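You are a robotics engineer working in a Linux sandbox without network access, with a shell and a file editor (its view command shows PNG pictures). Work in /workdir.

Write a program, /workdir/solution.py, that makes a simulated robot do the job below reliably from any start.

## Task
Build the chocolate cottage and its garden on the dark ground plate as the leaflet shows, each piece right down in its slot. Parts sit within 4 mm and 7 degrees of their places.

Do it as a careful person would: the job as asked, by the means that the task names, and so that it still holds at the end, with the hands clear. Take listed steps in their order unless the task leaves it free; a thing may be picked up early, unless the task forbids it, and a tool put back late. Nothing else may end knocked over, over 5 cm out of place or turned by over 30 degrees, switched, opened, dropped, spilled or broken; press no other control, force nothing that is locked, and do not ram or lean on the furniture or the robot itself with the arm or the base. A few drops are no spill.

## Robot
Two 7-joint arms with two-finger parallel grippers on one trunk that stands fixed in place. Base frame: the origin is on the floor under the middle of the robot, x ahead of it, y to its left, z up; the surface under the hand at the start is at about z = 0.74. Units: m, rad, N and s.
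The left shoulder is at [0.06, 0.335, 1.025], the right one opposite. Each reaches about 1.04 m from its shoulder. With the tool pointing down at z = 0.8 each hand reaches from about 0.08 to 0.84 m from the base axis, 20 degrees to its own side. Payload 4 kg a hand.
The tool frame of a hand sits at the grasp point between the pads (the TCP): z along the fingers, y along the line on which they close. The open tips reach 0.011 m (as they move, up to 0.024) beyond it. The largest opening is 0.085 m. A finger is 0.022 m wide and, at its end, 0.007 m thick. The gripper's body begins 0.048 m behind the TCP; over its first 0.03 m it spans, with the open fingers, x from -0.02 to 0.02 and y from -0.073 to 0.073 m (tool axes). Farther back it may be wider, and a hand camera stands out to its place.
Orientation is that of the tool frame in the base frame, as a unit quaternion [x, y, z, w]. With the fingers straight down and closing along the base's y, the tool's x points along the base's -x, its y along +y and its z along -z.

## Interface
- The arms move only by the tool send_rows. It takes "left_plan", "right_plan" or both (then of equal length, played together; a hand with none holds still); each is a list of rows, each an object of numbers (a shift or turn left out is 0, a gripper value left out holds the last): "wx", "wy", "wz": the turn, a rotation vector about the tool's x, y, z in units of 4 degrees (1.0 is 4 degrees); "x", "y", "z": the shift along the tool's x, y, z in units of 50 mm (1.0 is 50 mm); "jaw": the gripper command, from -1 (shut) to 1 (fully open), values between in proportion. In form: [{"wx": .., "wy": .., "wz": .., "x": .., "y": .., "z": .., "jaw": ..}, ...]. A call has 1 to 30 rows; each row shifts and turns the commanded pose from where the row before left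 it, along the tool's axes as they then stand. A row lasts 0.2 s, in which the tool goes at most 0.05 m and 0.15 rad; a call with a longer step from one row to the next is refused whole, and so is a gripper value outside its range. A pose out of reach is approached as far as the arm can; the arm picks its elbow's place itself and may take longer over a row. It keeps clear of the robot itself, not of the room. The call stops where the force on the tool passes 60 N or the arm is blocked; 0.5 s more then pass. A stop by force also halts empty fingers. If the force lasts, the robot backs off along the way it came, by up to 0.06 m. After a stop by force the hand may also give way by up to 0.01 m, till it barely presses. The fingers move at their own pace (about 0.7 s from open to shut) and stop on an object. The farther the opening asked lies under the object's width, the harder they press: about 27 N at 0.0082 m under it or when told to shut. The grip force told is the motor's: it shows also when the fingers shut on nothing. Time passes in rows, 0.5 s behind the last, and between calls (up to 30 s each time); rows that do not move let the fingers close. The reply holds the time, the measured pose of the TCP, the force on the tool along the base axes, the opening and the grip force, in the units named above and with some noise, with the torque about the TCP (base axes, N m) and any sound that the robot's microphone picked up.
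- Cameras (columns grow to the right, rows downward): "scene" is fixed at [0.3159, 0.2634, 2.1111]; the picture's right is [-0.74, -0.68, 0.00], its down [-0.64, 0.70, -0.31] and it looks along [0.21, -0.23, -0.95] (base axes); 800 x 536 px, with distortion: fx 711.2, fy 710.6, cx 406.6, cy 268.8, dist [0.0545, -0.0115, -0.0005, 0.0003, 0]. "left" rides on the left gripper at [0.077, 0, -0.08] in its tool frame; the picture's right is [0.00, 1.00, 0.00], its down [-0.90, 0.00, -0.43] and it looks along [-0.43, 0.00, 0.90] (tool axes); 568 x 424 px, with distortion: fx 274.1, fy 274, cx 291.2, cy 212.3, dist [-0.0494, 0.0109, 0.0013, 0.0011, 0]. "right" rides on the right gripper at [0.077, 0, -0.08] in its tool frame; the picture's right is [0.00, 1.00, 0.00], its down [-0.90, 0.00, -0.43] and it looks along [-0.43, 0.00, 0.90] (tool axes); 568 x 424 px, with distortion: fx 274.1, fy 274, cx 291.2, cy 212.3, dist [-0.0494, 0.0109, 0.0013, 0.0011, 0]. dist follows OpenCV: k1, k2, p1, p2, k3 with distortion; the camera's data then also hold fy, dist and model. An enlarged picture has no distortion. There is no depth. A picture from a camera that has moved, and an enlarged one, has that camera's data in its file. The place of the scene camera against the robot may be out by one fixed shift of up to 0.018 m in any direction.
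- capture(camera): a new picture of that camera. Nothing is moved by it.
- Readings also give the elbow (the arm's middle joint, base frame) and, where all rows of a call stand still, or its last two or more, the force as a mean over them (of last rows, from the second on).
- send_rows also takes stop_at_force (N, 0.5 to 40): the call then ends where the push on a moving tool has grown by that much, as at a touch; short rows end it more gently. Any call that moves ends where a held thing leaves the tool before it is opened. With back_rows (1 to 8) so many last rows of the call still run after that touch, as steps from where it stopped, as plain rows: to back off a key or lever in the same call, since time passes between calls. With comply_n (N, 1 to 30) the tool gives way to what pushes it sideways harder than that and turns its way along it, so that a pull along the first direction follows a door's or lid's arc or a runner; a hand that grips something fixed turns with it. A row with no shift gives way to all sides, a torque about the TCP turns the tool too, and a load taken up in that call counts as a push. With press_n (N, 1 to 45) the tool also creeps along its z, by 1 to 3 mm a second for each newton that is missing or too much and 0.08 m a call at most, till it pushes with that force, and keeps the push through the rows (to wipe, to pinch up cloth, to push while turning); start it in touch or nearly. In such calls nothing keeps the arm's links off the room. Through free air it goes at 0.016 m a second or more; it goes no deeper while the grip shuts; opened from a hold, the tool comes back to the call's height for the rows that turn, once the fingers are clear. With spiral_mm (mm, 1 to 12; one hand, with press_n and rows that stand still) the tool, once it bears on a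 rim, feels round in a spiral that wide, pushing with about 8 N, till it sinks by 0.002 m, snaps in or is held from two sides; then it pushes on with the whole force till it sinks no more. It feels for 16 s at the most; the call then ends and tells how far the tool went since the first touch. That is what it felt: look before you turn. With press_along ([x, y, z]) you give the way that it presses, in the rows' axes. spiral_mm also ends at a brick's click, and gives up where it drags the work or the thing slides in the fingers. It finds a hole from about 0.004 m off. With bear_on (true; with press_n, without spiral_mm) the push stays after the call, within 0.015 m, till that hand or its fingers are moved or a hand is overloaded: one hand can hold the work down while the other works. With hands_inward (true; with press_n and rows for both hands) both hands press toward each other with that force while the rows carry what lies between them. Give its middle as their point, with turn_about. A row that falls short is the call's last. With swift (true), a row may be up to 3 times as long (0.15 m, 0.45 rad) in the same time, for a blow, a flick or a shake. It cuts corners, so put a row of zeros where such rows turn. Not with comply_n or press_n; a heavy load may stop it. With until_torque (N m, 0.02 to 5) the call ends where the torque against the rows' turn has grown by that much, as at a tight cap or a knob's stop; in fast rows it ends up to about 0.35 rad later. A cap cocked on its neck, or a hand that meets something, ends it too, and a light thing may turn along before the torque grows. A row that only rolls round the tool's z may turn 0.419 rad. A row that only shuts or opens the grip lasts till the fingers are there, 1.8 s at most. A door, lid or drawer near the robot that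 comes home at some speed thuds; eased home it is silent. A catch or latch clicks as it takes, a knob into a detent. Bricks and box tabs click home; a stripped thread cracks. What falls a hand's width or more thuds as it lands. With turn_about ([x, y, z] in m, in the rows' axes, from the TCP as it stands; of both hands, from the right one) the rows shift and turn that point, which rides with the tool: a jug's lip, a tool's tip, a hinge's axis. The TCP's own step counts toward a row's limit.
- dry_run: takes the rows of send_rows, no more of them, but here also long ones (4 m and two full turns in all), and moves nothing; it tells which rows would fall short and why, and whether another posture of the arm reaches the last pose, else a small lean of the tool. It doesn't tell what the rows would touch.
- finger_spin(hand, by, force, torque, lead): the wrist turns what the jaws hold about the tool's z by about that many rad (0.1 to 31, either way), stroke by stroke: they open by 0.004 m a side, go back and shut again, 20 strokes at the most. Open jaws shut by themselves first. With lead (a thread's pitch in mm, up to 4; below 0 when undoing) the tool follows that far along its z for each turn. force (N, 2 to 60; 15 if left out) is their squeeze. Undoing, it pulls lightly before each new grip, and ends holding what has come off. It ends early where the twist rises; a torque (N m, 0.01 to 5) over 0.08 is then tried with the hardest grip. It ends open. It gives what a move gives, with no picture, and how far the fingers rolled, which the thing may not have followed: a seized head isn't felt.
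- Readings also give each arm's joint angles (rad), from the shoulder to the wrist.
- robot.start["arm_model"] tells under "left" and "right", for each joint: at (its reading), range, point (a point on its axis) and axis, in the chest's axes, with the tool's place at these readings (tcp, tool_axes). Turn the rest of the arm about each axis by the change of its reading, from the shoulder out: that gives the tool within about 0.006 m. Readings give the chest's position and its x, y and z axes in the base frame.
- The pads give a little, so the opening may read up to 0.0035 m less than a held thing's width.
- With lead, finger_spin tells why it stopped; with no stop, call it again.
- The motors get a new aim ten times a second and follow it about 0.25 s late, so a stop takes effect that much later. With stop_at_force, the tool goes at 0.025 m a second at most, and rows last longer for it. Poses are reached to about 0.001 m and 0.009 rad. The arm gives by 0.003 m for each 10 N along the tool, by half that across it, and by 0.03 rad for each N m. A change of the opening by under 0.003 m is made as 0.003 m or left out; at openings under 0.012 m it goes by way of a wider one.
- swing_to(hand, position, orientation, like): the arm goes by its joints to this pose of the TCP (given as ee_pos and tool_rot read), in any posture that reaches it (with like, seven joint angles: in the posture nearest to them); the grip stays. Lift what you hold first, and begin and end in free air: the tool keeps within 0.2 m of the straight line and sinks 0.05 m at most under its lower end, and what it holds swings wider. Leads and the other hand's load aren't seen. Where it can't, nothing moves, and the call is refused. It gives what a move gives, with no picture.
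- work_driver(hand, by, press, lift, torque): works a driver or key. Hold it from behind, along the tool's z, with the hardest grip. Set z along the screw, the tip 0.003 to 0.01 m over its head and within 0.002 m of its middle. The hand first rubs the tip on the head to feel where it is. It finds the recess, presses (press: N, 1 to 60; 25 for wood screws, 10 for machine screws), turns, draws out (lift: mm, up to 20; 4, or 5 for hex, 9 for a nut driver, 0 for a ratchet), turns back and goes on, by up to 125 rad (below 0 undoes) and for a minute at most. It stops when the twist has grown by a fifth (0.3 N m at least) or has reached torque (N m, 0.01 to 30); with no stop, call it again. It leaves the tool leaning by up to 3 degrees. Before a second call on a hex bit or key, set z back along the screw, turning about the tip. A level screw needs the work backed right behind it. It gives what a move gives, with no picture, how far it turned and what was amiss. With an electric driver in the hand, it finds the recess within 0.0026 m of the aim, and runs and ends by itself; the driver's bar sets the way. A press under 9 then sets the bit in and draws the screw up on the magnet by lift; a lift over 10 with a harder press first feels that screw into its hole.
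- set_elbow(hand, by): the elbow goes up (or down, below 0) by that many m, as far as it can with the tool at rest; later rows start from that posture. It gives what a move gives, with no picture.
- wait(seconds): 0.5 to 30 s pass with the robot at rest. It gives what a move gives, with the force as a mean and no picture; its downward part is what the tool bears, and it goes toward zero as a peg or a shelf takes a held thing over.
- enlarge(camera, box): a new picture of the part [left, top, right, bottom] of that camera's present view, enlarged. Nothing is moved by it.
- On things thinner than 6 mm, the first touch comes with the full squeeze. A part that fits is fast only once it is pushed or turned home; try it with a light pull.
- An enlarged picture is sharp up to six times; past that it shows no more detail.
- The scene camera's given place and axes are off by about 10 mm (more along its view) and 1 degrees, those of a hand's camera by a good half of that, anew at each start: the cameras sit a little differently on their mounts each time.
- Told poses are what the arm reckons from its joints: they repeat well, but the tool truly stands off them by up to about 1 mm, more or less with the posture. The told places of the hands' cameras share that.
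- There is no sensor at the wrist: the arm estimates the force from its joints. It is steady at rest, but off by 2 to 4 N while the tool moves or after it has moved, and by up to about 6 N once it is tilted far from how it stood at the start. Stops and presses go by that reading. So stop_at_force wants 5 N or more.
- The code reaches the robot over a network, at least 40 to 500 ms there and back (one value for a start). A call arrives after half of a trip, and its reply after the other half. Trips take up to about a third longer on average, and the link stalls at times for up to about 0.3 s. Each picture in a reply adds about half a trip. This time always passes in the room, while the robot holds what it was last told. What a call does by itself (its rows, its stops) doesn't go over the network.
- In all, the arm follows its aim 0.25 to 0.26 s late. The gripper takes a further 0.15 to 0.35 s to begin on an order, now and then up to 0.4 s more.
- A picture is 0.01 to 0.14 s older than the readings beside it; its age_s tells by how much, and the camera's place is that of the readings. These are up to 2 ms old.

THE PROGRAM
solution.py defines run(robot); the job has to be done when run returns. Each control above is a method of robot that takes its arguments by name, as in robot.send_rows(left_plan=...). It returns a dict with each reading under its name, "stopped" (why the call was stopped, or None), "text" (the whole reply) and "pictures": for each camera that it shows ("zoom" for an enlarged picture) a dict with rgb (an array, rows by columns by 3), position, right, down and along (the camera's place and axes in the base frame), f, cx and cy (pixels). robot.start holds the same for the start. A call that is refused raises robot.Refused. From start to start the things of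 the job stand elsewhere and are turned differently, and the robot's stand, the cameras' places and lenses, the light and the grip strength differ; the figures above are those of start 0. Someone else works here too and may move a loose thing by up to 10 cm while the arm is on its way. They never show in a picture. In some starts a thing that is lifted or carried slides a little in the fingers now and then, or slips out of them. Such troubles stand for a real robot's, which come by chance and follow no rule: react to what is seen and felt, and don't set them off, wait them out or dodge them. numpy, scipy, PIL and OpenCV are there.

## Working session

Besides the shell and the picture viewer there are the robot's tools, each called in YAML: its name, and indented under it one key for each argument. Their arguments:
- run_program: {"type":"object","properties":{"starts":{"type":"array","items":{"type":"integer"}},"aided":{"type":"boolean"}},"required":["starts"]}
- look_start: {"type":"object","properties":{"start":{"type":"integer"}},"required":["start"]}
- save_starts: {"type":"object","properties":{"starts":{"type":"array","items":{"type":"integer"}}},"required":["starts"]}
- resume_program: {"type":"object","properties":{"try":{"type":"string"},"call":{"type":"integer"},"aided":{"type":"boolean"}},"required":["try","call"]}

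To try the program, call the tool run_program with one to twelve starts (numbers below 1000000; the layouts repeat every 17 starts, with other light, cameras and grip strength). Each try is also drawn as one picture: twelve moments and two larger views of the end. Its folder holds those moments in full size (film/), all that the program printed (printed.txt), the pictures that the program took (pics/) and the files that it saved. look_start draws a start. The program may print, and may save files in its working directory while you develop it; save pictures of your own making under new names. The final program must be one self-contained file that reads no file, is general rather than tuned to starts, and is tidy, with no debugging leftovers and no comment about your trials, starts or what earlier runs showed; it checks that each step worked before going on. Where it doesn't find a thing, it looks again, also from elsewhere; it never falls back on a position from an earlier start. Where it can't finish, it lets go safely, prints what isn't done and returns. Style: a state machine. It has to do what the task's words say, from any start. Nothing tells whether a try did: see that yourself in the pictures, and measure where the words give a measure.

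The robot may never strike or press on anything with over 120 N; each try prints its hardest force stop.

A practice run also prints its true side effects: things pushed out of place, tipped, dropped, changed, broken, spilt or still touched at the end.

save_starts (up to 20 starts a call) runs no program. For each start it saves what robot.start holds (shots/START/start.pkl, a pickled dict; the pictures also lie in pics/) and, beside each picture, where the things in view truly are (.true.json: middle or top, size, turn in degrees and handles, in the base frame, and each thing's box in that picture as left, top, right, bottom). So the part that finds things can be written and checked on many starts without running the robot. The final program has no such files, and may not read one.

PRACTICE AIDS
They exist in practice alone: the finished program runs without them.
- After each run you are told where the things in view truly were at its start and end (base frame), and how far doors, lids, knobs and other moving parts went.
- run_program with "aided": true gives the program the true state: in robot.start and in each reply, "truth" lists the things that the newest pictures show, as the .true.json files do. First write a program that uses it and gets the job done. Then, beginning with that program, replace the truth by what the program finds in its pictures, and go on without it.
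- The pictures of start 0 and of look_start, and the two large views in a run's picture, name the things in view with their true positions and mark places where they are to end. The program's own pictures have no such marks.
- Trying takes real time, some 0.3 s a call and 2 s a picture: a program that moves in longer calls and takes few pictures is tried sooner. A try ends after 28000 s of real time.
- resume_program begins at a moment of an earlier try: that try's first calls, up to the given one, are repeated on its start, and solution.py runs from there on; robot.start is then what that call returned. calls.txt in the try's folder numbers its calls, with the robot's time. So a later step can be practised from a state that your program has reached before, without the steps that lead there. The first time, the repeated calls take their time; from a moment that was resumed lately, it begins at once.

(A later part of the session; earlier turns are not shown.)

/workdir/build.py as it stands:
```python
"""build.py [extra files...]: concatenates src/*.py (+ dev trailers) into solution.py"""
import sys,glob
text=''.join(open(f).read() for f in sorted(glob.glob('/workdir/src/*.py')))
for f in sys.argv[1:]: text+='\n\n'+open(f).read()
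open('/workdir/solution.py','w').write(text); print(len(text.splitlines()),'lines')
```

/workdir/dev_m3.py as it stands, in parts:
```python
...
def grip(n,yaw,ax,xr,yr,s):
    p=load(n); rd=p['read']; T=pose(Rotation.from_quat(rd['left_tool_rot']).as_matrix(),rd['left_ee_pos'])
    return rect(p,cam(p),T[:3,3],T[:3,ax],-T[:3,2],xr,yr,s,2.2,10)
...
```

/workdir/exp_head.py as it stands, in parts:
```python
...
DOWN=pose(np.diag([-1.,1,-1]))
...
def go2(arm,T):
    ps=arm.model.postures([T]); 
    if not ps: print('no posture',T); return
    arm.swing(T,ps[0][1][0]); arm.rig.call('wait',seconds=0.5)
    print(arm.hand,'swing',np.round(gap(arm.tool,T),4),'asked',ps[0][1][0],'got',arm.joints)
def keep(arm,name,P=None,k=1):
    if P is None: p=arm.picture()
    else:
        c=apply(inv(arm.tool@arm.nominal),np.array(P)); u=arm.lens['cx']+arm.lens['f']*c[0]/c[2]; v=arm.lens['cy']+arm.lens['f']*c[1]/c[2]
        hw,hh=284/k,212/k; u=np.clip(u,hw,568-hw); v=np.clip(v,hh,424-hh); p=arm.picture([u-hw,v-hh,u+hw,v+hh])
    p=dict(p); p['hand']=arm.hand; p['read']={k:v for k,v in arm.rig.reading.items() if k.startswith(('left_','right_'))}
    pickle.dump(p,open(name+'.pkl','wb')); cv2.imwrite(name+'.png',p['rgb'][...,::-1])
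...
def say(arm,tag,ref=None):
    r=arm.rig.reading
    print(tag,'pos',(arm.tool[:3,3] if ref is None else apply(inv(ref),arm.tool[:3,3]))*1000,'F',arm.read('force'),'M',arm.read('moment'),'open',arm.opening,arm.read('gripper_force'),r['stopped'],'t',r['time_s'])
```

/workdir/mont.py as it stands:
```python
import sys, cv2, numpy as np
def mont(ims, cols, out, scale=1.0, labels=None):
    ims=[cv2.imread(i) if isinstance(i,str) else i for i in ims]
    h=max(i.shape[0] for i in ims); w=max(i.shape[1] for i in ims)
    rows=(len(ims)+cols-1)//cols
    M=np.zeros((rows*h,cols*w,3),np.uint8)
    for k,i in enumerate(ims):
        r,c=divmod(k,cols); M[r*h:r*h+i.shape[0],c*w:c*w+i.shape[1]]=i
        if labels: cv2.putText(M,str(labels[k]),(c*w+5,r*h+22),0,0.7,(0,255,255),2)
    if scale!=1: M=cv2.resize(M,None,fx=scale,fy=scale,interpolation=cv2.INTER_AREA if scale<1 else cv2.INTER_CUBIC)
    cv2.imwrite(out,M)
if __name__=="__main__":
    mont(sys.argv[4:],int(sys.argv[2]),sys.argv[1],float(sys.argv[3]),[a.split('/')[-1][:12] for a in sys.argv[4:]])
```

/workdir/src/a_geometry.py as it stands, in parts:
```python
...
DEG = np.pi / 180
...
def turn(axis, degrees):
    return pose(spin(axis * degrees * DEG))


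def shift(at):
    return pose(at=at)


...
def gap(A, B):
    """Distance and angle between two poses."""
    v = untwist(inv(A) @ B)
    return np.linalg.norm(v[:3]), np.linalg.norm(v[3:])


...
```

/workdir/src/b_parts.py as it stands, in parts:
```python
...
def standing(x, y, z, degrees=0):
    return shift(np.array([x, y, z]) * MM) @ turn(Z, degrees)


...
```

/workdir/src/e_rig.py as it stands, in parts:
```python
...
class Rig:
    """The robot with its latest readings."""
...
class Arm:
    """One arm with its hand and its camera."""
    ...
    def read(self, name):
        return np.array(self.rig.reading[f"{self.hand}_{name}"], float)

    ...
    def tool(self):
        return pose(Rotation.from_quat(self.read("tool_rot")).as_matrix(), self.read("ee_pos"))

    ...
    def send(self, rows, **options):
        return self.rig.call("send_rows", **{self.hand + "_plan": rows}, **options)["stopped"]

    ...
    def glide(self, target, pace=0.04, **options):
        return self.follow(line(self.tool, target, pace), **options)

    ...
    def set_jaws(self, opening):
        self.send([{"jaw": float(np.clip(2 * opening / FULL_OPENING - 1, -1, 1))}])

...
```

```bash
cd /workdir; python3 - <<'EOF'
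import cv2
from mont import mont
N=[('007_start0',n) for n in 'hatheld hatu0 hatu1 topheld topu0 topu1'.split()]+[('007_start17',n) for n in 'hatheld hatu0 topheld topu0 topu1'.split()]+[('007_start0','g2')]
mont([cv2.convertScaleAbs(cv2.imread(f'runs/{d}/{n}.png'),alpha=1.4) for d,n in N],4,'v/a.png',0.8,[d[-3:]+n for d,n in N])
EOF
grep -v "rows" runs/007_start17/printed.txt | sed 's/; the commanded pose.*\(got\|one\)//; s/stopped in row \([0-9]*\) (left hand): the force on the tool changed by as much as was asked/STOP\1/' | cut -c1-150 | head -64
```

```text
[[ 0.11 -0.99  0.08  0.66]
 [-0.81 -0.14 -0.57  0.35]
 [ 0.57  0.   -0.82  0.83]
 [ 0.    0.    0.    1.  ]]
at pos [658.3 348.3 831.9] F [ 1.  -0.7 -0.6] M [0.14 0.05 0.1 ] open 0.0252 0.1 None t 13.7
shut pos [658.3 348.3 832.2] F [ 0.7 -0.7 -0.4] M [0.13 0.12 0.12] open 0.008 38.0 None t 15.2
--- 0 0 0 above pos [ 1.36 -0.65 12.79] F [ 0.1 -0.5 -0.3] M [ 0.37 -0.02  0.07] open 0.008 38.0 None t 31.9
down pos [0.33 0.76 8.69] F [0.8 0.2 2.4] M [0.28 0.2  0.05] open 0.008 37.0 STOP8 t 34.3
    ['the left tool went since the first touch: [-0.0005, -0.0002, -0.0045]']
spiral pos [0.75 0.6  4.19] F [2.6 3.  7.3] M [ 0.26  0.08 -0.59] open 0.008 37.3 None t 51.6
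[ 1.4   0.56 -0.98]
up pos [ 3.92 -2.44 14.09] F [ 0.3 -0.3 -0.3] M [ 0.15  0.01 -0.02] open 0.008 37.6 None t 53.5
--- 0 2 0 above pos [-0.46  1.8  13.09] F [-0.7 -1.6 -0.8] M [ 0.33 -0.15  0.23] open 0.008 38.1 None t 54.4
down pos [ 0.62  2.09 12.09] F [-0.9 -1.9  0.8] M [ 0.57 -0.09  0.33] open 0.008 37.7 STOP5 t 56.2
    ['the left tool went since the first touch: [-0.0045, 0.0032, -0.0088]', 'stopped in row 1 (left hand): it sank and bears again, or is held from t
spiral pos [-2.49 -2.6   3.19] F [ 1.  -1.4  0.3] M [0.27 0.23 0.08] open 0.008 37.9 stopped in row 1 (left hand): it sank and bears again, or is held
[0.68 1.85 0.68]
up pos [-2.77 -1.62 18.09] F [-0.3  1.6 -0.7] M [0.12 0.12 0.2 ] open 0.008 37.9 None t 65.7
--- 2 -2 0 above pos [ 2.12 -2.49 12.99] F [ 1.5  0.9 -0.9] M [ 0.04  0.36 -0.14] open 0.008 37.4 None t 66.6
down pos [ 1.47 -0.84  4.99] F [2.6 0.9 1.6] M [ 0.2   0.26 -0.05] open 0.008 37.4 STOP9 t 69.3
    ['the left tool went since the first touch: [-0.004, 0.0021, -0.0014]']
spiral pos [-0.33 -5.42  3.09] F [ 4.9 -7.4  5.9] M [ 0.17  0.1  -0.06] open 0.008 38.2 None t 86.7
[0.81 1.13 0.71]
up pos [-5.32 -6.96  9.89] F [ 2.6 -1.8 -1. ] M [ 0.63 -0.08 -0.1 ] open 0.008 37.8 None t 88.5
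--- -3 1.5 0 above pos [-2.08  0.75 12.09] F [ 1.8 -0.8 -0.1] M [ 0.49  0.21 -0.05] open 0.008 37.9 None t 89.5
down pos [-2.33  1.33 11.89] F [ 1.9 -0.6  0.6] M [ 0.41  0.18 -0.1 ] open 0.008 37.9 STOP6 t 91.3
    ['the left tool went since the first touch: [0.001, 0.0044, -0.0043]']
spiral pos [-6.61  2.06  7.49] F [ 1.  -0.4  5.4] M [ 0.32  0.36 -0.15] open 0.008 38.3 None t 108.8
[ 0.75  0.26 -1.11]
up pos [-7.05  1.32 15.89] F [ 1.6  0.4 -0.7] M [ 0.29  0.32 -0.06] open 0.008 38.1 None t 110.7
--- 1 1 0.8 above pos [ 0.67  0.29 13.29] F [ 1.1 -0.5  0. ] M [ 0.46  0.25 -0.09] open 0.008 37.6 None t 111.8
down pos [1.09 0.13 7.49] F [ 1.7 -1.5  1.8] M [0.52 0.31 0.04] open 0.008 37.9 STOP7 t 114.0
    ['the left tool went since the first touch: [-0.0033, -0.0013, -0.0004]']
spiral pos [ 2.86 -2.93  6.69] F [ 2.6 -3.2  7.8] M [ 0.44  0.09 -0.03] open 0.008 37.3 None t 131.3
[ 0.78  0.59 -0.07]
up pos [ 0.58 -4.44 14.19] F [ 0.1  0.2 -1.4] M [ 0.12  0.12 -0.02] open 0.008 38.0 None t 133.0
--- -1 -1 -1.2 above pos [-0.71 -1.14 12.69] F [ 0.1 -0.9 -1.5] M [0.27 0.09 0.12] open 0.008 37.6 None t 133.9
down pos [-1.5  -0.1   6.99] F [1.4 0.  0.4] M [ 0.33  0.21 -0.1 ] open 0.008 37.7 STOP8 t 136.3
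    ['the left tool went since the first touch: [0.0006, -0.0035, -0.0004]']
spiral pos [2.26 0.53 6.29] F [2.6 1.9 6.9] M [0.16 0.16 0.19] open 0.008 38.0 None t 153.6
[-0.11  0.41  1.09]
up pos [ 3.57 -1.87 15.29] F [ 1.1 -1.4  0.2] M [ 0.44  0.04 -0.01] open 0.008 38.0 None t 155.5
--- 0 -1.2 0 above pos [-0.17 -1.59 12.39] F [ 1.  -2.   0.8] M [ 0.52  0.07 -0.04] open 0.008 37.2 None t 156.4
down pos [-0.05 -0.68  6.49] F [ 0.1 -1.1  1.1] M [ 0.52 -0.03  0.13] open 0.008 37.5 STOP9 t 159.0
    ['the left tool went since the first touch: [0.0004, 0.0006, -0.0003]']
spiral pos [-0.59 -0.22  6.19] F [-1.6 -1.2  9.1] M [ 0.27  0.49 -0.09] open 0.008 38.0 None t 176.3
[-0.48  0.17  0.88]
up pos [-4.27  0.56 14.19] F [ 1.6  0.1 -0.4] M [ 0.36  0.3  -0.08] open 0.008 38.0 None t 178.2
    ['the left tool went since the first touch: [0.0007, -0.0032, -0.0003]']
end pos [1.72 2.09 6.09] F [ 1.4 -1.4  4.8] M [0.22 0.07 0.08] open 0.008 37.9 None t 198.4
hat at pos [798.2 167.2 767. ] F [-0.6 -0.9  2.8] M [ 0.39  0.   -0.04] open 0.0595 0.1 None t 216.8
shut pos [798.3 167.  767.6] F [-1.  -0.4  5.8] M [ 0.25 -0.07 -0.07] open 0.029 32.9 None t 218.8
hat on 0 pos [ 0.72 -0.23 -3.58] F [-1.2  0.7  2.3] M [ 0.15  0.09 -0.06] open 0.029 32.2 STOP9 t 249.6
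hat on 1 pos [ 0.42  0.27 -3.48] F [-1.6 -0.1  2.8] M [ 0.13 -0.08  0.13] open 0.029 32.1 STOP10 t 254.5
hat on 2 pos [ 0.72  1.27 -3.38] F [-1.  -0.7  2.1] M [0.22 0.22 0.06] open 0.029 32.3 STOP9 t 259.4
hat on 3 pos [ 0.22  2.47 -3.48] F [-0.1 -1.   1.5] M [0.17 0.21 0.07] open 0.029 32.1 STOP9 t 264.2
hat on 4 pos [-0.08  3.27 -3.48] F [-1.4 -1.4  1.9] M [ 0.39 -0.21  0.01] open 0.0287 32.3 STOP9 t 269.2
hat on 0 pos [ 0.52  0.17 -3.58] F [-0.2 -0.6  1.7] M [ 0.34 -0.1  -0.16] open 0.0287 32.2 STOP10 t 274.1
final pos [ 0.72  0.27 -3.68] F [-0.7  0.4  1.3] M [0.08 0.05 0.03] open 0.0287 31.3 STOP11 t 278.6
top at pos [781.7 295.  769. ] F [-1.1 -0.4  0.5] M [0.22 0.07 0.04] open 0.0448 0.1 None t 290.9
shut pos [781.9 294.5 769.7] F [-0.7 -0.3  0.5] M [ 0.24 -0.05  0.03] open 0.0129 37.4 None t 292.9
top on 0 pos [ 0.52 -0.16 -2.58] F [ 0.2 -1.3  1. ] M [0.48 0.01 0.11] open 0.0129 38.2 STOP9 t 323.8
top on 1 pos [ 0.42  0.84 -2.68] F [ 0.5 -1.4  1.4] M [ 0.43  0.09 -0.26] open 0.0129 38.0 STOP10 t 328.9
top on 2 pos [-0.18  1.84 -2.58] F [-0.4 -0.9  1.5] M [ 0.37 -0.11  0.03] open 0.0129 37.8 STOP9 t 334.0
```

View /workdir/v/a.png

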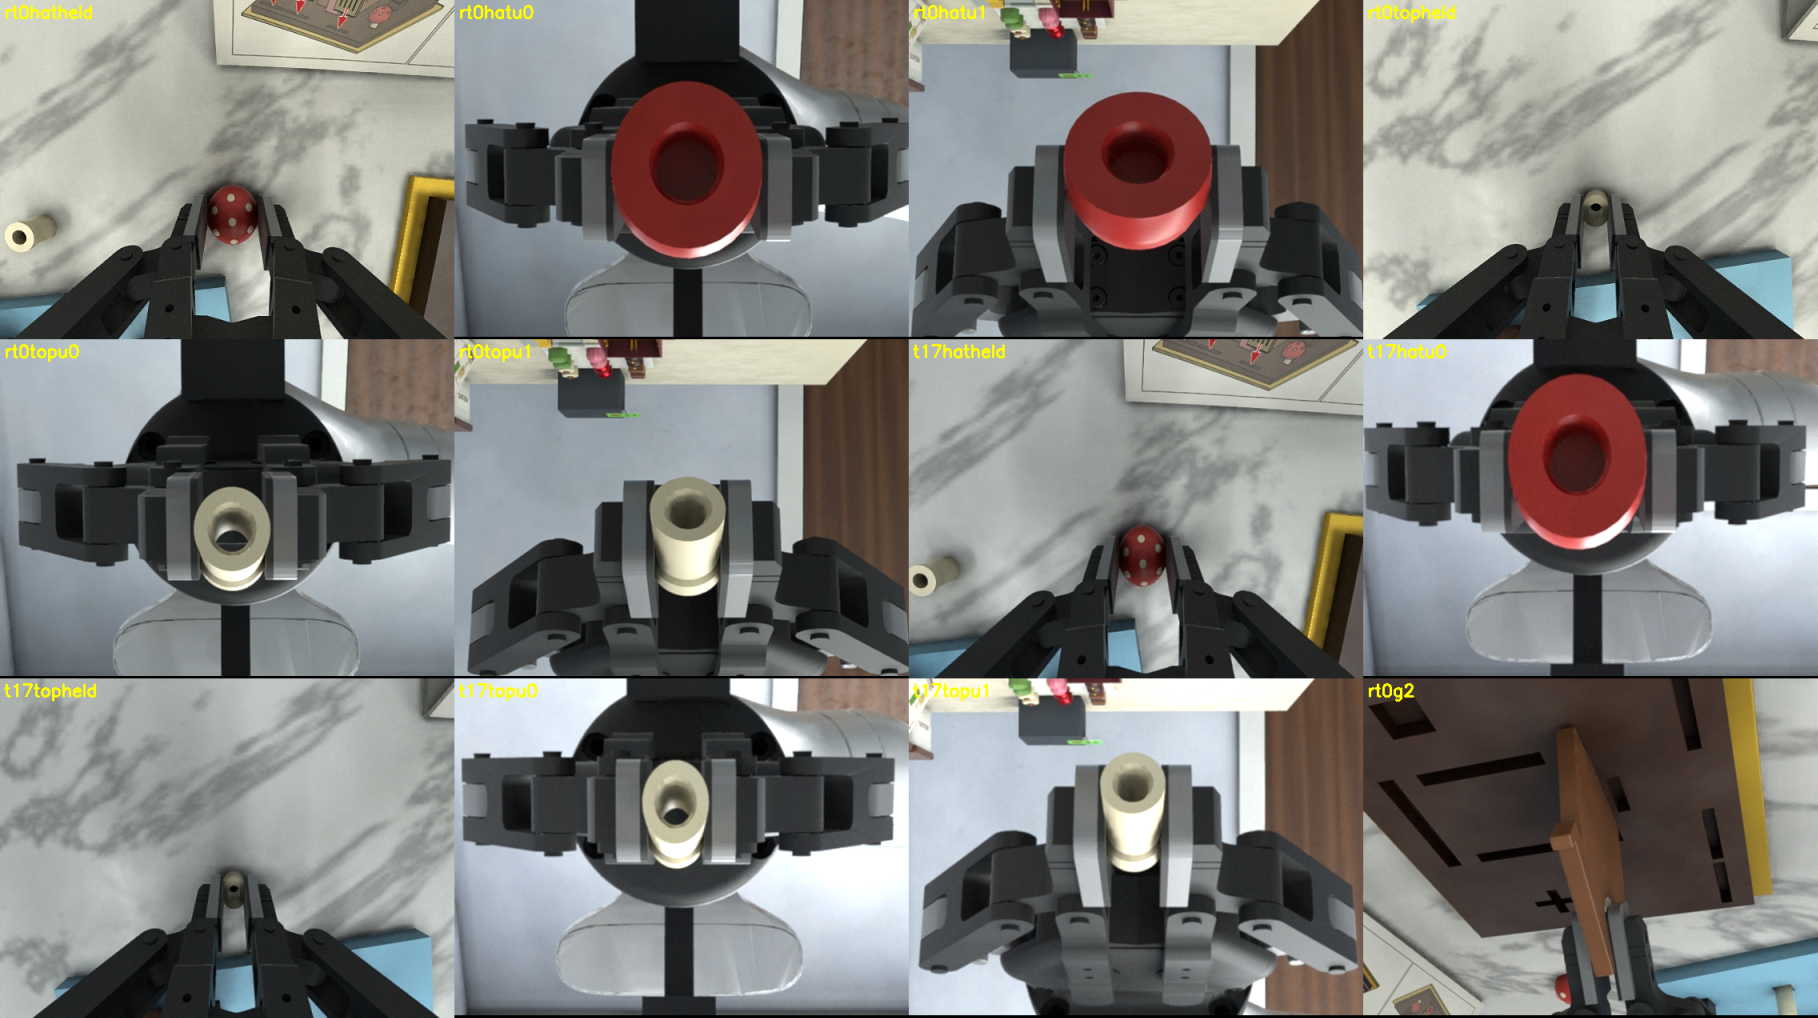

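```bash
cd /workdir
cat > exp3.py <<'EOF'
def run(robot):
    rig=Rig(robot); L,R=Arm(rig,'left'),Arm(rig,'right')
    for arm,name,at,yaw,z,w,dx,ops in ((L,'hat',[0.802,0.167,0.74],0,5.8,0.05,0.005,(38,37,36,35,34)),(L,'top',[0.79,0.294,0.74],0,7,0.035,0,(20,19,18,17,16.3)),(R,'wafer',[0.726,-0.507,0.74],-29,5.5,0.03,0.005,(12,11,10,9))):
        g=shift(at)@turn(Z,yaw)@shift([dx,0,0])@standing(0,0,z)@turn(Y,-20)@DOWN@turn(Z,180)@shift([0,0,-0.0235])
        go2(arm,shift([-0.05,0,0.2])@g); arm.set_jaws(w); arm.glide(g@shift([0,0,-0.03])); arm.glide(g,0.01,stop_at_force=8); say(arm,name+' at')
        for o in ops:
            arm.set_jaws(w-0.008); arm.set_jaws(o/1000); print(name,o,arm.opening,arm.read('gripper_force'),arm.read('force'))
        arm.glide(shift([0,0,0.05])@g); arm.glide(shift([0,0,0.06])@g); keep(arm,name+'held',g[:3,3]+[0,0,0.04],2.5); print(name,arm.opening,arm.read('gripper_force'))
        arm.glide(shift([0,0,0.005])@g); arm.glide(g,0.005); arm.set_jaws(w); arm.glide(shift([-0.05,0,0.2])@g)
    go2(L,shift([0.45,0.3,1.03])@DOWN)
    rng=np.random.default_rng(1)
    for T in (shift([0.66,-0.08,0.86])@turn(Z,85)@turn(Y,-15)@DOWN@turn(Z,180),shift([0.76,-0.1,0.87])@turn(Y,-35)@DOWN@turn(Z,180)):
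        go2(R,shift([0,0,0.1])@T)
        for mode in ('open','open','fb','fb','fb.5','fb.5','slow','slow'):
            R.glide(shift([0,0,0.03])@T); R.glide(shift([0,0,0.012])@T,0.01); aim=shift([0,0,0.012])@T; out=[]
            for k in range(6):
                e=R.tool[:3,3]-T[:3,3]; out.append('(%4.1f %4.1f|%.2f)'%(e[0]*1e3,e[1]*1e3,gap(R.tool,T)[1]/DEG))
                gain={'open':0,'fb':1,'fb.5':.5,'slow':float(k==0)}[mode]
                d=np.array([-gain*e[0],-gain*e[1],-0.003]); v=T[:3,:3].T@d/0.05
                n=3 if mode=='slow' else 1
                R.send([dict(x=v[0]/n,y=v[1]/n,z=v[2]/n)]*n,**(dict(stop_at_force=7) if mode=='slow' else {}))
            print(mode,' '.join(out),rig.reading['stopped'])
EOF
python3 build.py exp_head.py exp3.py
```

```text
932 lines
```

run_program:
  starts: [0,17,34]

```text
start 0: the program ran to its end; ended at 256 s after 198 calls; force stops 0; side effects: none; picture: runs/008_start0/film.png
truly, at the start (base frame, m): chocolate ground plate middle [0.722, -0.071, 0.748], turned -95.0 degrees; chocolate gable middle [0.709, 0.341, 0.792], turned -82.0 degrees; chocolate gable middle [0.66, 0.334, 0.792], turned -82.0 degrees; chocolate side wall middle [0.61, 0.327, 0.775], turned -82.0 degrees; chocolate side wall middle [0.561, 0.32, 0.775], turned -82.0 degrees; pink chocolate door middle [0.578, 0.201, 0.77], turned -82.0 degrees; chocolate chimney middle [0.711, 0.22, 0.799], turned -82.0 degrees; toadstool stalk middle [0.642, 0.21, 0.76], turned -82.0 degrees; lower tree half middle [0.662, -0.295, 0.787], turned -98.0 degrees; upper tree half middle [0.65, -0.384, 0.794], turned -98.0 degrees; chocolate fence middle [0.613, -0.288, 0.762], turned -98.0 degrees; chocolate fence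 middle [0.6, -0.377, 0.762], turned -98.0 degrees; chocolate fence middle [0.563, -0.281, 0.762], turned -98.0 degrees; chocolate roof middle [0.789, -0.274, 0.749], turned -93.0 degrees; chocolate roof middle [0.832, -0.379, 0.749], turned -111.0 degrees; wafer roll middle [0.726, -0.507, 0.745], turned -119.0 degrees
truly, at the end (base frame, m): chocolate ground plate middle [0.722, -0.071, 0.748], turned -95.0 degrees; chocolate gable middle [0.709, 0.341, 0.792], turned -82.0 degrees; chocolate gable middle [0.66, 0.334, 0.792], turned -82.0 degrees; chocolate side wall middle [0.61, 0.327, 0.775], turned -82.0 degrees; chocolate side wall middle [0.561, 0.32, 0.775], turned -82.0 degrees; pink chocolate door middle [0.578, 0.201, 0.77], turned -82.0 degrees; chocolate chimney middle [0.711, 0.22, 0.799], turned -82.0 degrees; toadstool stalk middle [0.642, 0.21, 0.76], turned -82.0 degrees; lower tree half middle [0.662, -0.295, 0.787], turned -98.0 degrees; upper tree half middle [0.65, -0.384, 0.794], turned -98.0 degrees; chocolate fence middle [0.613, -0.288, 0.762], turned -98.0 degrees; chocolate fence middle [0.563, -0.281, 0.762], turned -98.0 degrees; chocolate roof middle [0.789, -0.274, 0.749], turned -93.0 degrees; chocolate roof middle [0.832, -0.379, 0.749], turned -111.0 degrees; wafer roll middle [0.725, -0.507, 0.745], turned -119.0 degrees; chimney top middle [0.789, 0.294, 0.749], turned -73.0 degrees
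[-0.76  0.88 -1.15  1.3   1.06  1.21 -0.9 ] got [-0.74  0.84 -1.06  1.3   1.    1.16 -0.87]
wafer at pos [ 724.1 -505.8  767.1] F [-0.1 -0.3  0. ] M [-0.05 -0.01  0.28] open 0.0295 0.0 None t 83.5
wafer 12 0.0115 0.0 [-0.1 -0.1  0. ]
wafer 11 0.0107 0.0 [-0.2 -0.2  0. ]
wafer 10 0.01 1.5 [-0.2 -0.4 -0.2]
wafer 9 0.0092 2.7 [-0.2 -0.2  0. ]
wafer 0.0095 2.9
left swing [0. 0.] asked [-0.8   0.62 -1.47  1.63  0.63  1.46  2.42] got [-0.81  0.62 -1.47  1.63  0.62  1.46  2.42]
right swing [0.   0.01] asked [-0.1   1.09 -1.28  0.9   0.85  1.47  0.73] got [-0.09  1.07 -1.23  0.9   0.8   1.45  0.74]
open ( 0.6 -0.1|0.34) ( 0.7 -0.1|0.45) ( 0.7  0.1|0.37) ( 0.8 -0.2|0.37) ( 0.8  0.0|0.37) ( 0.8  0.0|0.37) None
open (-0.1  0.2|0.34) ( 0.0  0.7|0.34) ( 0.0  0.6|0.34) ( 0.1  0.5|0.34) ( 0.2  0.8|0.34) ( 0.4  0.4|0.34) None
fb ( 0.4  0.4|0.28) ( 0.0  0.6|0.37) ( 0.0 -0.8|0.37) ( 0.1 -0.6|0.37) (-0.8  0.4|0.37) ( 0.2  0.6|0.37) None
fb ( 0.8 -0.8|0.35) (-0.1 -0.1|0.35) ( 0.0  0.2|0.35) ( 0.0  0.2|0.35) ( 0.2  0.2|0.35) (-0.2 -0.5|0.30) None
fb.5 ( 0.8 -0.6|0.22) ( 0.5 -0.3|0.34) ( 0.7  0.0|0.34) (-0.4 -0.2|0.34) (-0.1  0.2|0.34) ( 0.2  0.2|0.34) None
fb.5 ( 1.4 -0.2|0.51) ( 0.3 -0.4|0.41) ( 0.4 -0.1|0.41) (-0.1  0.4|0.41) ( 0.2  0.2|0.41) (-0.2 -0.4|0.41) None
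slow ( 0.4 -0.4|0.37) (-0.2  0.7|0.37) ( 0.0  0.8|0.36) ( 0.1  0.5|0.37) ( 0.2  0.7|0.37) ( 0.2  0.9|0.37) None
slow ( 0.1 -0.2|0.15) ( 0.5  0.1|0.15) ( 0.5 -0.7|0.15) ( 0.5 -0.7|0.15) ( 0.5 -0.5|0.15) ( 0.5 -1.0|0.15) None
right swing [0. 0.] asked [-0.01  0.92 -0.95  1.2   1.27  1.01 -1.09] got [ 0.01  0.89 -0.88  1.21  1.21  0.97 -1.08]
open ( 0.9 -0.4|0.18) ( 0.7 -0.1|0.25) ( 0.8  0.3|0.18) ( 1.8 -0.8|0.18) ( 0.8  0.2|0.18) ( 0.9 -0.7|0.18) None
open ( 0.0  0.9|0.14) ( 0.4  0.6|0.12) ( 0.1  0.7|0.12) ( 0.5  0.6|0.16) ( 0.4  0.5|0.12) ( 0.4  0.5|0.14) None
fb (-0.1  0.3|0.23) ( 0.3  0.0|0.23) ( 0.1  0.6|0.23) (-0.1 -0.3|0.26) (-0.2  0.5|0.26) ( 0.8 -0.7|0.26) None
fb ( 0.6  0.8|0.27) ( 0.0 -1.2|0.27) (-0.1  0.7|0.27) (-0.4  0.0|0.27) (-0.1  0.4|0.27) ( 0.3  0.1|0.27) None
fb.5 ( 0.5  1.0|0.36) ( 0.3 -0.7|0.36) (-0.6  0.4|0.36) ( 0.0  0.3|0.36) ( 0.9 -0.2|0.36) (-0.2  0.7|0.36) None
fb.5 ( 0.2  0.6|0.25) ( 0.4  0.7|0.25) ( 0.0  0.0|0.25) (-0.1  0.1|0.18) ( 0.2  0.3|0.18) (-0.4 -0.7|0.18) None
slow ( 0.0  0.0|0.43) (-0.2  0.1|0.38) ( 0.0 -0.1|0.43) ( 0.0  0.1|0.43) (-0.7 -0.4|0.43) (-0.5 -0.5|0.43) None
slow ( 0.2  0.8|0.47) ( 0.1 -0.9|0.47) ( 0.3 -0.5|0.47) ( 0.2 -0.3|0.37) (-0.2 -0.3|0.47) ( 0.0 -0.3|0.47) None

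start 17: the program ran to its end; ended at 263 s after 198 calls; force stops 0; side effects: none; picture: runs/008_start17/film.png
truly, at the start (base frame, m): chocolate ground plate middle [0.722, -0.071, 0.748], turned -95.0 degrees; chocolate gable middle [0.709, 0.341, 0.792], turned -82.0 degrees; chocolate gable middle [0.66, 0.334, 0.792], turned -82.0 degrees; chocolate side wall middle [0.61, 0.327, 0.775], turned -82.0 degrees; chocolate side wall middle [0.561, 0.32, 0.775], turned -82.0 degrees; pink chocolate door middle [0.578, 0.201, 0.77], turned -82.0 degrees; chocolate chimney middle [0.711, 0.22, 0.799], turned -82.0 degrees; toadstool stalk middle [0.642, 0.21, 0.76], turned -82.0 degrees; lower tree half middle [0.662, -0.295, 0.787], turned -98.0 degrees; upper tree half middle [0.65, -0.384, 0.794], turned -98.0 degrees; chocolate fence middle [0.613, -0.288, 0.762], turned -98.0 degrees; chocolate fence middle [0.6, -0.377, 0.762], turned -98.0 degrees; chocolate fence middle [0.563, -0.281, 0.762], turned -98.0 degrees; chocolate roof middle [0.789, -0.274, 0.749], turned -93.0 degrees; chocolate roof middle [0.832, -0.379, 0.749], turned -111.0 degrees; wafer roll middle [0.726, -0.507, 0.745], turned -119.0 degrees
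truly, at the end (base frame, m): chocolate ground plate middle [0.722, -0.071, 0.748], turned -95.0 degrees; chocolate gable middle [0.709, 0.341, 0.792], turned -82.0 degrees; chocolate gable middle [0.66, 0.334, 0.792], turned -82.0 degrees; chocolate side wall middle [0.61, 0.327, 0.775], turned -82.0 degrees; chocolate side wall middle [0.561, 0.32, 0.775], turned -82.0 degrees; pink chocolate door middle [0.578, 0.201, 0.77], turned -82.0 degrees; chocolate chimney middle [0.711, 0.22, 0.799], turned -82.0 degrees; toadstool stalk middle [0.642, 0.21, 0.76], turned -82.0 degrees; lower tree half middle [0.662, -0.295, 0.787], turned -98.0 degrees; upper tree half middle [0.65, -0.384, 0.794], turned -98.0 degrees; chocolate fence middle [0.6, -0.377, 0.762], turned -98.0 degrees; chocolate fence middle [0.563, -0.281, 0.762], turned -98.0 degrees; chocolate roof middle [0.789, -0.274, 0.749], turned -93.0 degrees; chocolate roof middle [0.832, -0.379, 0.749], turned -111.0 degrees; wafer roll middle [0.725, -0.506, 0.745], turned -119.0 degrees; chimney top middle [0.791, 0.294, 0.749], turned -72.0 degrees
ng [0. 0.] asked [-0.76  0.88 -1.15  1.3   1.06  1.21 -0.9 ] got [-0.74  0.85 -1.07  1.29  1.    1.17 -0.87]
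wafer at pos [ 723.6 -506.   767.4] F [1.6 1.7 1.2] M [-0.2   0.1   0.08] open 0.0297 0.1 None t 80.2
wafer 12 0.0115 0.0 [1.6 1.7 1.2]
wafer 11 0.0109 0.4 [1.6 1.6 1.3]
wafer 10 0.0101 0.9 [1.6 1.6 1.4]
wafer 9 0.0077 8.9 [1.6 1.6 1.3]
wafer 0.0077 8.4
left swing [0. 0.] asked [-0.8   0.63 -1.47  1.63  0.63  1.46  2.42] got [-0.81  0.63 -1.48  1.63  0.62  1.46  2.42]
right swing [0. 0.] asked [-0.1   1.09 -1.28  0.9   0.85  1.47  0.73] got [-0.09  1.07 -1.23  0.9   0.8   1.45  0.75]
open ( 0.3  0.6|0.28) ( 0.3  0.7|0.28) ( 0.1  0.8|0.28) ( 0.2  0.3|0.28) ( 0.5  0.3|0.28) ( 0.6  0.1|0.28) None
open (-0.4  1.9|0.47) ( 0.0  1.7|0.47) (-0.5  1.8|0.47) (-0.3  2.0|0.47) (-0.4  2.2|0.47) ( 0.1  0.9|0.47) None
fb (-0.3  0.5|0.34) ( 0.3 -0.4|0.31) (-0.1  0.4|0.12) ( 0.5 -0.8|0.31) (-0.1  0.5|0.28) ( 0.0  0.3|0.28) None
fb ( 0.1 -0.8|0.27) ( 0.5  0.9|0.27) ( 0.1 -0.9|0.33) (-0.1  0.5|0.35) (-0.4  0.2|0.27) ( 0.2 -0.9|0.33) None
fb.5 ( 0.8 -0.1|0.23) ( 0.7  0.0|0.23) ( 0.3 -0.3|0.23) (-0.1  0.0|0.23) (-0.1 -0.1|0.23) ( 0.0  0.0|0.23) None
fb.5 (-0.4 -0.9|0.20) ( 0.7 -0.6|0.17) ( 0.3  0.6|0.17) ( 0.1 -0.6|0.20) ( 0.0 -0.4|0.17) (-0.3  0.4|0.17) None
slow ( 0.1  0.3|0.42) (-0.2  0.2|0.60) ( 0.0  0.0|0.51) (-0.1  0.3|0.51) (-0.6 -0.3|0.43) (-0.4 -0.5|0.59) None
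slow (-0.5  0.0|0.22) ( 0.4  1.0|0.22) ( 0.5  0.9|0.22) ( 0.4  0.6|0.22) ( 0.4  0.6|0.22) ( 0.7  0.6|0.22) None
right swing [0. 0.] asked [-0.01  0.92 -0.95  1.2   1.27  1.01 -1.09] got [ 0.01  0.89 -0.88  1.2   1.2   0.97 -1.07]
open (-0.5 -0.2|0.18) ( 0.2  0.0|0.16) ( 0.4 -0.2|0.16) ( 0.3 -0.1|0.12) ( 0.5  0.1|0.16) ( 0.3 -0.1|0.16) None
open (-0.1  0.7|0.16) ( 0.1  0.3|0.16) ( 0.4  0.5|0.12) ( 0.5  0.8|0.12) ( 0.5  0.5|0.16) ( 0.6  0.5|0.16) None
fb (-1.0  1.0|0.16) (-0.2  0.0|0.16) ( 0.6 -0.2|0.16) ( 0.3  0.0|0.16) (-0.3 -0.2|0.16) ( 0.0 -0.2|0.16) None
fb (-0.9  0.0|0.09) ( 0.2  0.2|0.09) ( 0.4  0.1|0.09) (-0.5  0.6|0.09) ( 0.1 -0.5|0.14) (-0.4  0.8|0.09) None
fb.5 ( 0.1  0.8|0.31) ( 0.6  0.2|0.38) ( 0.3  0.4|0.28) (-0.4  0.2|0.31) (-0.3  0.1|0.31) ( 0.0  0.0|0.28) None
fb.5 ( 0.0  1.0|0.26) ( 0.3  0.7|0.28) ( 0.5 -0.4|0.31) ( 0.2  0.3|0.31) (-0.1  0.4|0.31) (-0.8 -0.2|0.31) None
slow ( 0.2  1.7|0.28) ( 0.5 -0.8|0.28) ( 0.5 -0.3|0.40) (-0.1 -1.0|0.31) (-0.1 -1.0|0.31) ( 0.0 -1.0|0.31) None
slow (-0.1  0.3|0.23) ( 0.3 -0.1|0.23) ( 0.5 -0.2|0.23) ( 0.6 -0.1|0.23) ( 0.2  0.2|0.28) (-0.1  0.6|0.23) None

start 34: the program ran to its end; ended at 269 s after 198 calls; force stops 0; side effects: none; picture: runs/008_start34/film.png
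truly, at the start (base frame, m): chocolate ground plate middle [0.722, -0.071, 0.748], turned -95.0 degrees; chocolate gable middle [0.709, 0.341, 0.792], turned -82.0 degrees; chocolate gable middle [0.66, 0.334, 0.792], turned -82.0 degrees; chocolate side wall middle [0.61, 0.327, 0.775], turned -82.0 degrees; chocolate side wall middle [0.561, 0.32, 0.775], turned -82.0 degrees; pink chocolate door middle [0.578, 0.201, 0.77], turned -82.0 degrees; chocolate chimney middle [0.711, 0.22, 0.799], turned -82.0 degrees; toadstool stalk middle [0.642, 0.21, 0.76], turned -82.0 degrees; lower tree half middle [0.662, -0.295, 0.787], turned -98.0 degrees; upper tree half middle [0.65, -0.384, 0.794], turned -98.0 degrees; chocolate fence middle [0.613, -0.288, 0.762], turned -98.0 degrees; chocolate fence middle [0.6, -0.377, 0.762], turned -98.0 degrees; chocolate fence middle [0.563, -0.281, 0.762], turned -98.0 degrees; chocolate roof middle [0.789, -0.274, 0.749], turned -93.0 degrees; chocolate roof middle [0.832, -0.379, 0.749], turned -111.0 degrees; wafer roll middle [0.726, -0.507, 0.745], turned -119.0 degrees
truly, at the end (base frame, m): chocolate ground plate middle [0.722, -0.071, 0.748], turned -95.0 degrees; chocolate gable middle [0.709, 0.341, 0.792], turned -82.0 degrees; chocolate gable middle [0.66, 0.334, 0.792], turned -82.0 degrees; chocolate side wall middle [0.61, 0.327, 0.775], turned -82.0 degrees; chocolate side wall middle [0.561, 0.32, 0.775], turned -82.0 degrees; pink chocolate door middle [0.578, 0.201, 0.77], turned -82.0 degrees; chocolate chimney middle [0.711, 0.22, 0.799], turned -82.0 degrees; toadstool stalk middle [0.642, 0.21, 0.76], turned -82.0 degrees; lower tree half middle [0.662, -0.295, 0.787], turned -98.0 degrees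; upper tree half middle [0.65, -0.384, 0.794], turned -98.0 degrees; chocolate fence middle [0.613, -0.288, 0.762], turned -98.0 degrees; chocolate fence middle [0.6, -0.377, 0.762], turned -98.0 degrees; chocolate fence middle [0.563, -0.281, 0.762], turned -98.0 degrees; chocolate roof middle [0.789, -0.274, 0.749], turned -93.0 degrees; chocolate roof middle [0.832, -0.379, 0.749], turned -111.0 degrees; wafer roll middle [0.725, -0.507, 0.745], turned -119.0 degrees
sked [-0.76  0.88 -1.15  1.3   1.06  1.21 -0.9 ] got [-0.74  0.85 -1.06  1.29  0.99  1.17 -0.87]
wafer at pos [ 723.1 -505.9  767.2] F [-3.4 -0.9  0.1] M [ 0.04 -0.46  0.25] open 0.03 0.1 None t 86.0
wafer 12 0.012 0.0 [-3.3 -1.1  0.2]
wafer 11 0.0112 0.1 [-3.2 -1.   0.2]
wafer 10 0.0104 0.7 [-3.2 -1.   0.3]
wafer 9 0.01 1.3 [-3.3 -1.   0.3]
wafer 0.01 1.7
left swing [0. 0.] asked [-0.8   0.63 -1.47  1.63  0.63  1.46  2.42] got [-0.8   0.63 -1.47  1.63  0.63  1.46  2.42]
right swing [0.   0.01] asked [-0.1   1.09 -1.28  0.9   0.85  1.47  0.73] got [-0.1   1.07 -1.24  0.9   0.81  1.45  0.74]
open ( 0.2 -0.3|0.31) ( 0.3  0.0|0.48) ( 0.4  0.3|0.48) ( 0.6  0.2|0.48) ( 0.0 -0.6|0.43) ( 0.3 -0.2|0.48) None
open ( 0.1 -1.0|0.19) ( 0.1 -0.7|0.19) ( 0.3 -0.5|0.19) ( 0.2 -0.9|0.19) ( 0.2 -0.9|0.19) ( 0.4 -1.0|0.19) None
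fb ( 0.6  0.2|0.14) ( 0.2  0.1|0.14) ( 0.0 -0.2|0.14) (-0.1  0.1|0.14) ( 0.3  0.1|0.14) (-0.5 -0.6|0.14) None
fb (-0.3  0.0|0.18) ( 0.6 -0.5|0.18) (-0.2  0.5|0.18) ( 0.0  0.5|0.18) ( 0.5 -0.8|0.18) (-0.5  0.2|0.18) None
fb.5 ( 0.2  0.0|0.40) ( 0.6  0.1|0.32) ( 0.5 -0.1|0.32) (-0.1 -0.9|0.40) ( 0.6  0.1|0.32) ( 0.3  0.4|0.32) None
fb.5 ( 0.7 -0.6|0.09) ( 0.8 -0.1|0.18) (-0.4 -0.9|0.09) ( 0.2  0.4|0.18) ( 0.3  0.4|0.18) (-0.2 -0.6|0.09) None
slow (-0.2 -0.5|0.20) (-0.2  0.1|0.18) ( 0.1  0.1|0.18) ( 0.0  0.1|0.18) ( 0.1  0.2|0.18) ( 0.3  0.3|0.18) None
slow (-0.5  0.5|0.36) ( 0.5 -0.2|0.36) ( 0.6  0.0|0.36) ( 0.1 -0.2|0.36) ( 0.2 -0.1|0.36) ( 0.0 -0.6|0.36) None
right swing [0. 0.] asked [-0.01  0.92 -0.95  1.2   1.27  1.01 -1.09] got [ 0.01  0.89 -0.88  1.2   1.21  0.97 -1.07]
open ( 0.5 -0.6|0.38) ( 0.4 -0.4|0.40) ( 0.3 -0.3|0.40) ( 0.2  0.0|0.37) ( 0.3 -0.1|0.37) ( 0.2 -0.1|0.37) None
open (-0.3  0.1|0.40) (-0.2 -0.1|0.40) ( 0.2  0.1|0.40) ( 0.1  0.0|0.40) ( 0.4 -0.1|0.40) ( 0.4 -0.2|0.40) None
fb ( 0.2 -0.7|0.23) (-0.7  0.3|0.20) ( 0.7  0.1|0.20) ( 0.1  0.2|0.14) (-0.5 -0.4|0.09) (-0.1  0.4|0.20) None
fb (-0.4  0.1|0.23) ( 0.5 -0.5|0.20) (-0.3  0.4|0.09) (-0.3  0.3|0.09) ( 0.5 -0.5|0.20) (-0.2  0.2|0.20) None
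fb.5 ( 0.4  0.5|0.36) ( 0.5  0.8|0.36) (-0.2 -0.1|0.36) ( 0.1 -0.2|0.36) ( 0.0 -0.1|0.36) ( 0.3 -0.2|0.36) None
fb.5 (-0.4  0.7|0.26) ( 0.6 -0.4|0.26) (-0.1  0.2|0.32) (-0.1  0.5|0.32) ( 0.2 -0.9|0.26) (-0.6 -0.5|0.26) None
slow (-0.9  0.2|0.32) ( 0.5  0.1|0.32) ( 0.9  0.5|0.32) ( 0.1  0.0|0.32) ( 0.6  0.3|0.32) ( 0.6  0.5|0.32) None
slow ( 0.4  0.2|0.20) (-0.2 -0.8|0.31) (-0.3 -0.5|0.31) ( 0.1 -0.3|0.31) (-0.9 -0.1|0.20) (-0.9 -0.4|0.26) None
```

```bash
cd /workdir; for s in 0 17 34; do grep -E "^(hat|top|wafer)" runs/008_start$s/printed.txt | cut -c1-110; done
```

```text
hat at pos [798.9 167.7 767.8] F [-1.3  0.1  0.6] M [ 0.   -0.06  0.11] open 0.0505 0.0 None t 16.1
hat 38 0.0385 0.0 [-1.2  0.1  0.6]
hat 37 0.0372 0.1 [-1.1  0.   0.6]
hat 36 0.0367 0.4 [-1.3  0.   0.6]
hat 35 0.036 3.1 [-1.3  0.1  0.6]
hat 34 0.0355 3.9 [-1.3 -0.1  0.8]
hat 0.0355 4.5
top at pos [782.2 293.5 769.7] F [-0.4  0.   1.3] M [0.19 0.12 0.18] open 0.0352 0.0 None t 45.7
top 20 0.0205 0.0 [-0.3  0.9  0.5]
top 19 0.0192 0.1 [-0.3  1.   0.6]
top 18 0.0185 0.1 [-0.4  0.9  0.6]
top 17 0.0173 0.0 [-0.2  1.   0.6]
top 16.3 0.0168 1.4 [-0.4  1.   0.7]
top 0.0168 1.3
wafer at pos [ 724.1 -505.8  767.1] F [-0.1 -0.3  0. ] M [-0.05 -0.01  0.28] open 0.0295 0.0 None t 83.5
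wafer 12 0.0115 0.0 [-0.1 -0.1  0. ]
wafer 11 0.0107 0.0 [-0.2 -0.2  0. ]
wafer 10 0.01 1.5 [-0.2 -0.4 -0.2]
wafer 9 0.0092 2.7 [-0.2 -0.2  0. ]
wafer 0.0095 2.9
hat at pos [798.3 166.5 766.8] F [-1.5  0.2  2.6] M [ 0.1  -0.01 -0.05] open 0.0504 0.0 None t 12.0
hat 38 0.0385 0.0 [-1.4  0.1  2.6]
hat 37 0.0371 0.0 [-1.4  0.1  2.6]
hat 36 0.0364 0.3 [-1.3  0.1  2.6]
hat 35 0.0357 3.6 [-1.5  0.   2.8]
hat 34 0.0353 6.4 [-1.5  0.1  2.7]
hat 0.0353 6.9
top at pos [781.6 293.6 769.8] F [-0.2 -1.2  0. ] M [0.32 0.14 0.13] open 0.0347 0.1 None t 41.7
top 20 0.0196 0.1 [-0.2 -1.2 -0.1]
top 19 0.0189 0.1 [-0.2 -1.2 -0.1]
top 18 0.0175 0.0 [-0.2 -1.2 -0.1]
top 17 0.0171 1.1 [-0.2 -1.2 -0.1]
top 16.3 0.0168 2.1 [-0.2 -1.2 -0.2]
top 0.0168 2.3
wafer at pos [ 723.6 -506.   767.4] F [1.6 1.7 1.2] M [-0.2   0.1   0.08] open 0.0297 0.1 None t 80.2
wafer 12 0.0115 0.0 [1.6 1.7 1.2]
wafer 11 0.0109 0.4 [1.6 1.6 1.3]
wafer 10 0.0101 0.9 [1.6 1.6 1.4]
wafer 9 0.0077 8.9 [1.6 1.6 1.3]
wafer 0.0077 8.4
hat at pos [798.5 166.7 766.9] F [ 0.4 -2.4  1.5] M [ 0.27 -0.1  -0.14] open 0.0504 0.0 None t 16.5
hat 38 0.0384 0.0 [ 0.4 -2.4  1.7]
hat 37 0.0372 0.1 [ 0.4 -2.4  1.7]
hat 36 0.0364 0.4 [ 0.4 -2.4  1.7]
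hat 35 0.036 2.5 [ 0.3 -2.5  1.7]
hat 34 0.0356 4.0 [ 0.3 -2.4  1.7]
hat 0.0356 4.2
top at pos [782.5 294.  769.1] F [-0.1 -1.8  0.7] M [ 0.14 -0.08 -0.02] open 0.0352 0.0 None t 47.4
top 20 0.0204 0.1 [ 0.3 -0.8  0.7]
top 19 0.0192 0.0 [ 0.3 -0.9  0.7]
top 18 0.0184 0.2 [ 0.3 -0.9  0.8]
top 17 0.0172 0.0 [ 0.3 -0.8  0.8]
top 16.3 0.0168 2.0 [ 0.4 -0.9  0.7]
top 0.0168 1.1
wafer at pos [ 723.1 -505.9  767.2] F [-3.4 -0.9  0.1] M [ 0.04 -0.46  0.25] open 0.03 0.1 None t 86.0
wafer 12 0.012 0.0 [-3.3 -1.1  0.2]
wafer 11 0.0112 0.1 [-3.2 -1.   0.2]
wafer 10 0.0104 0.7 [-3.2 -1.   0.3]
wafer 9 0.01 1.3 [-3.3 -1.   0.3]
wafer 0.01 1.7
```

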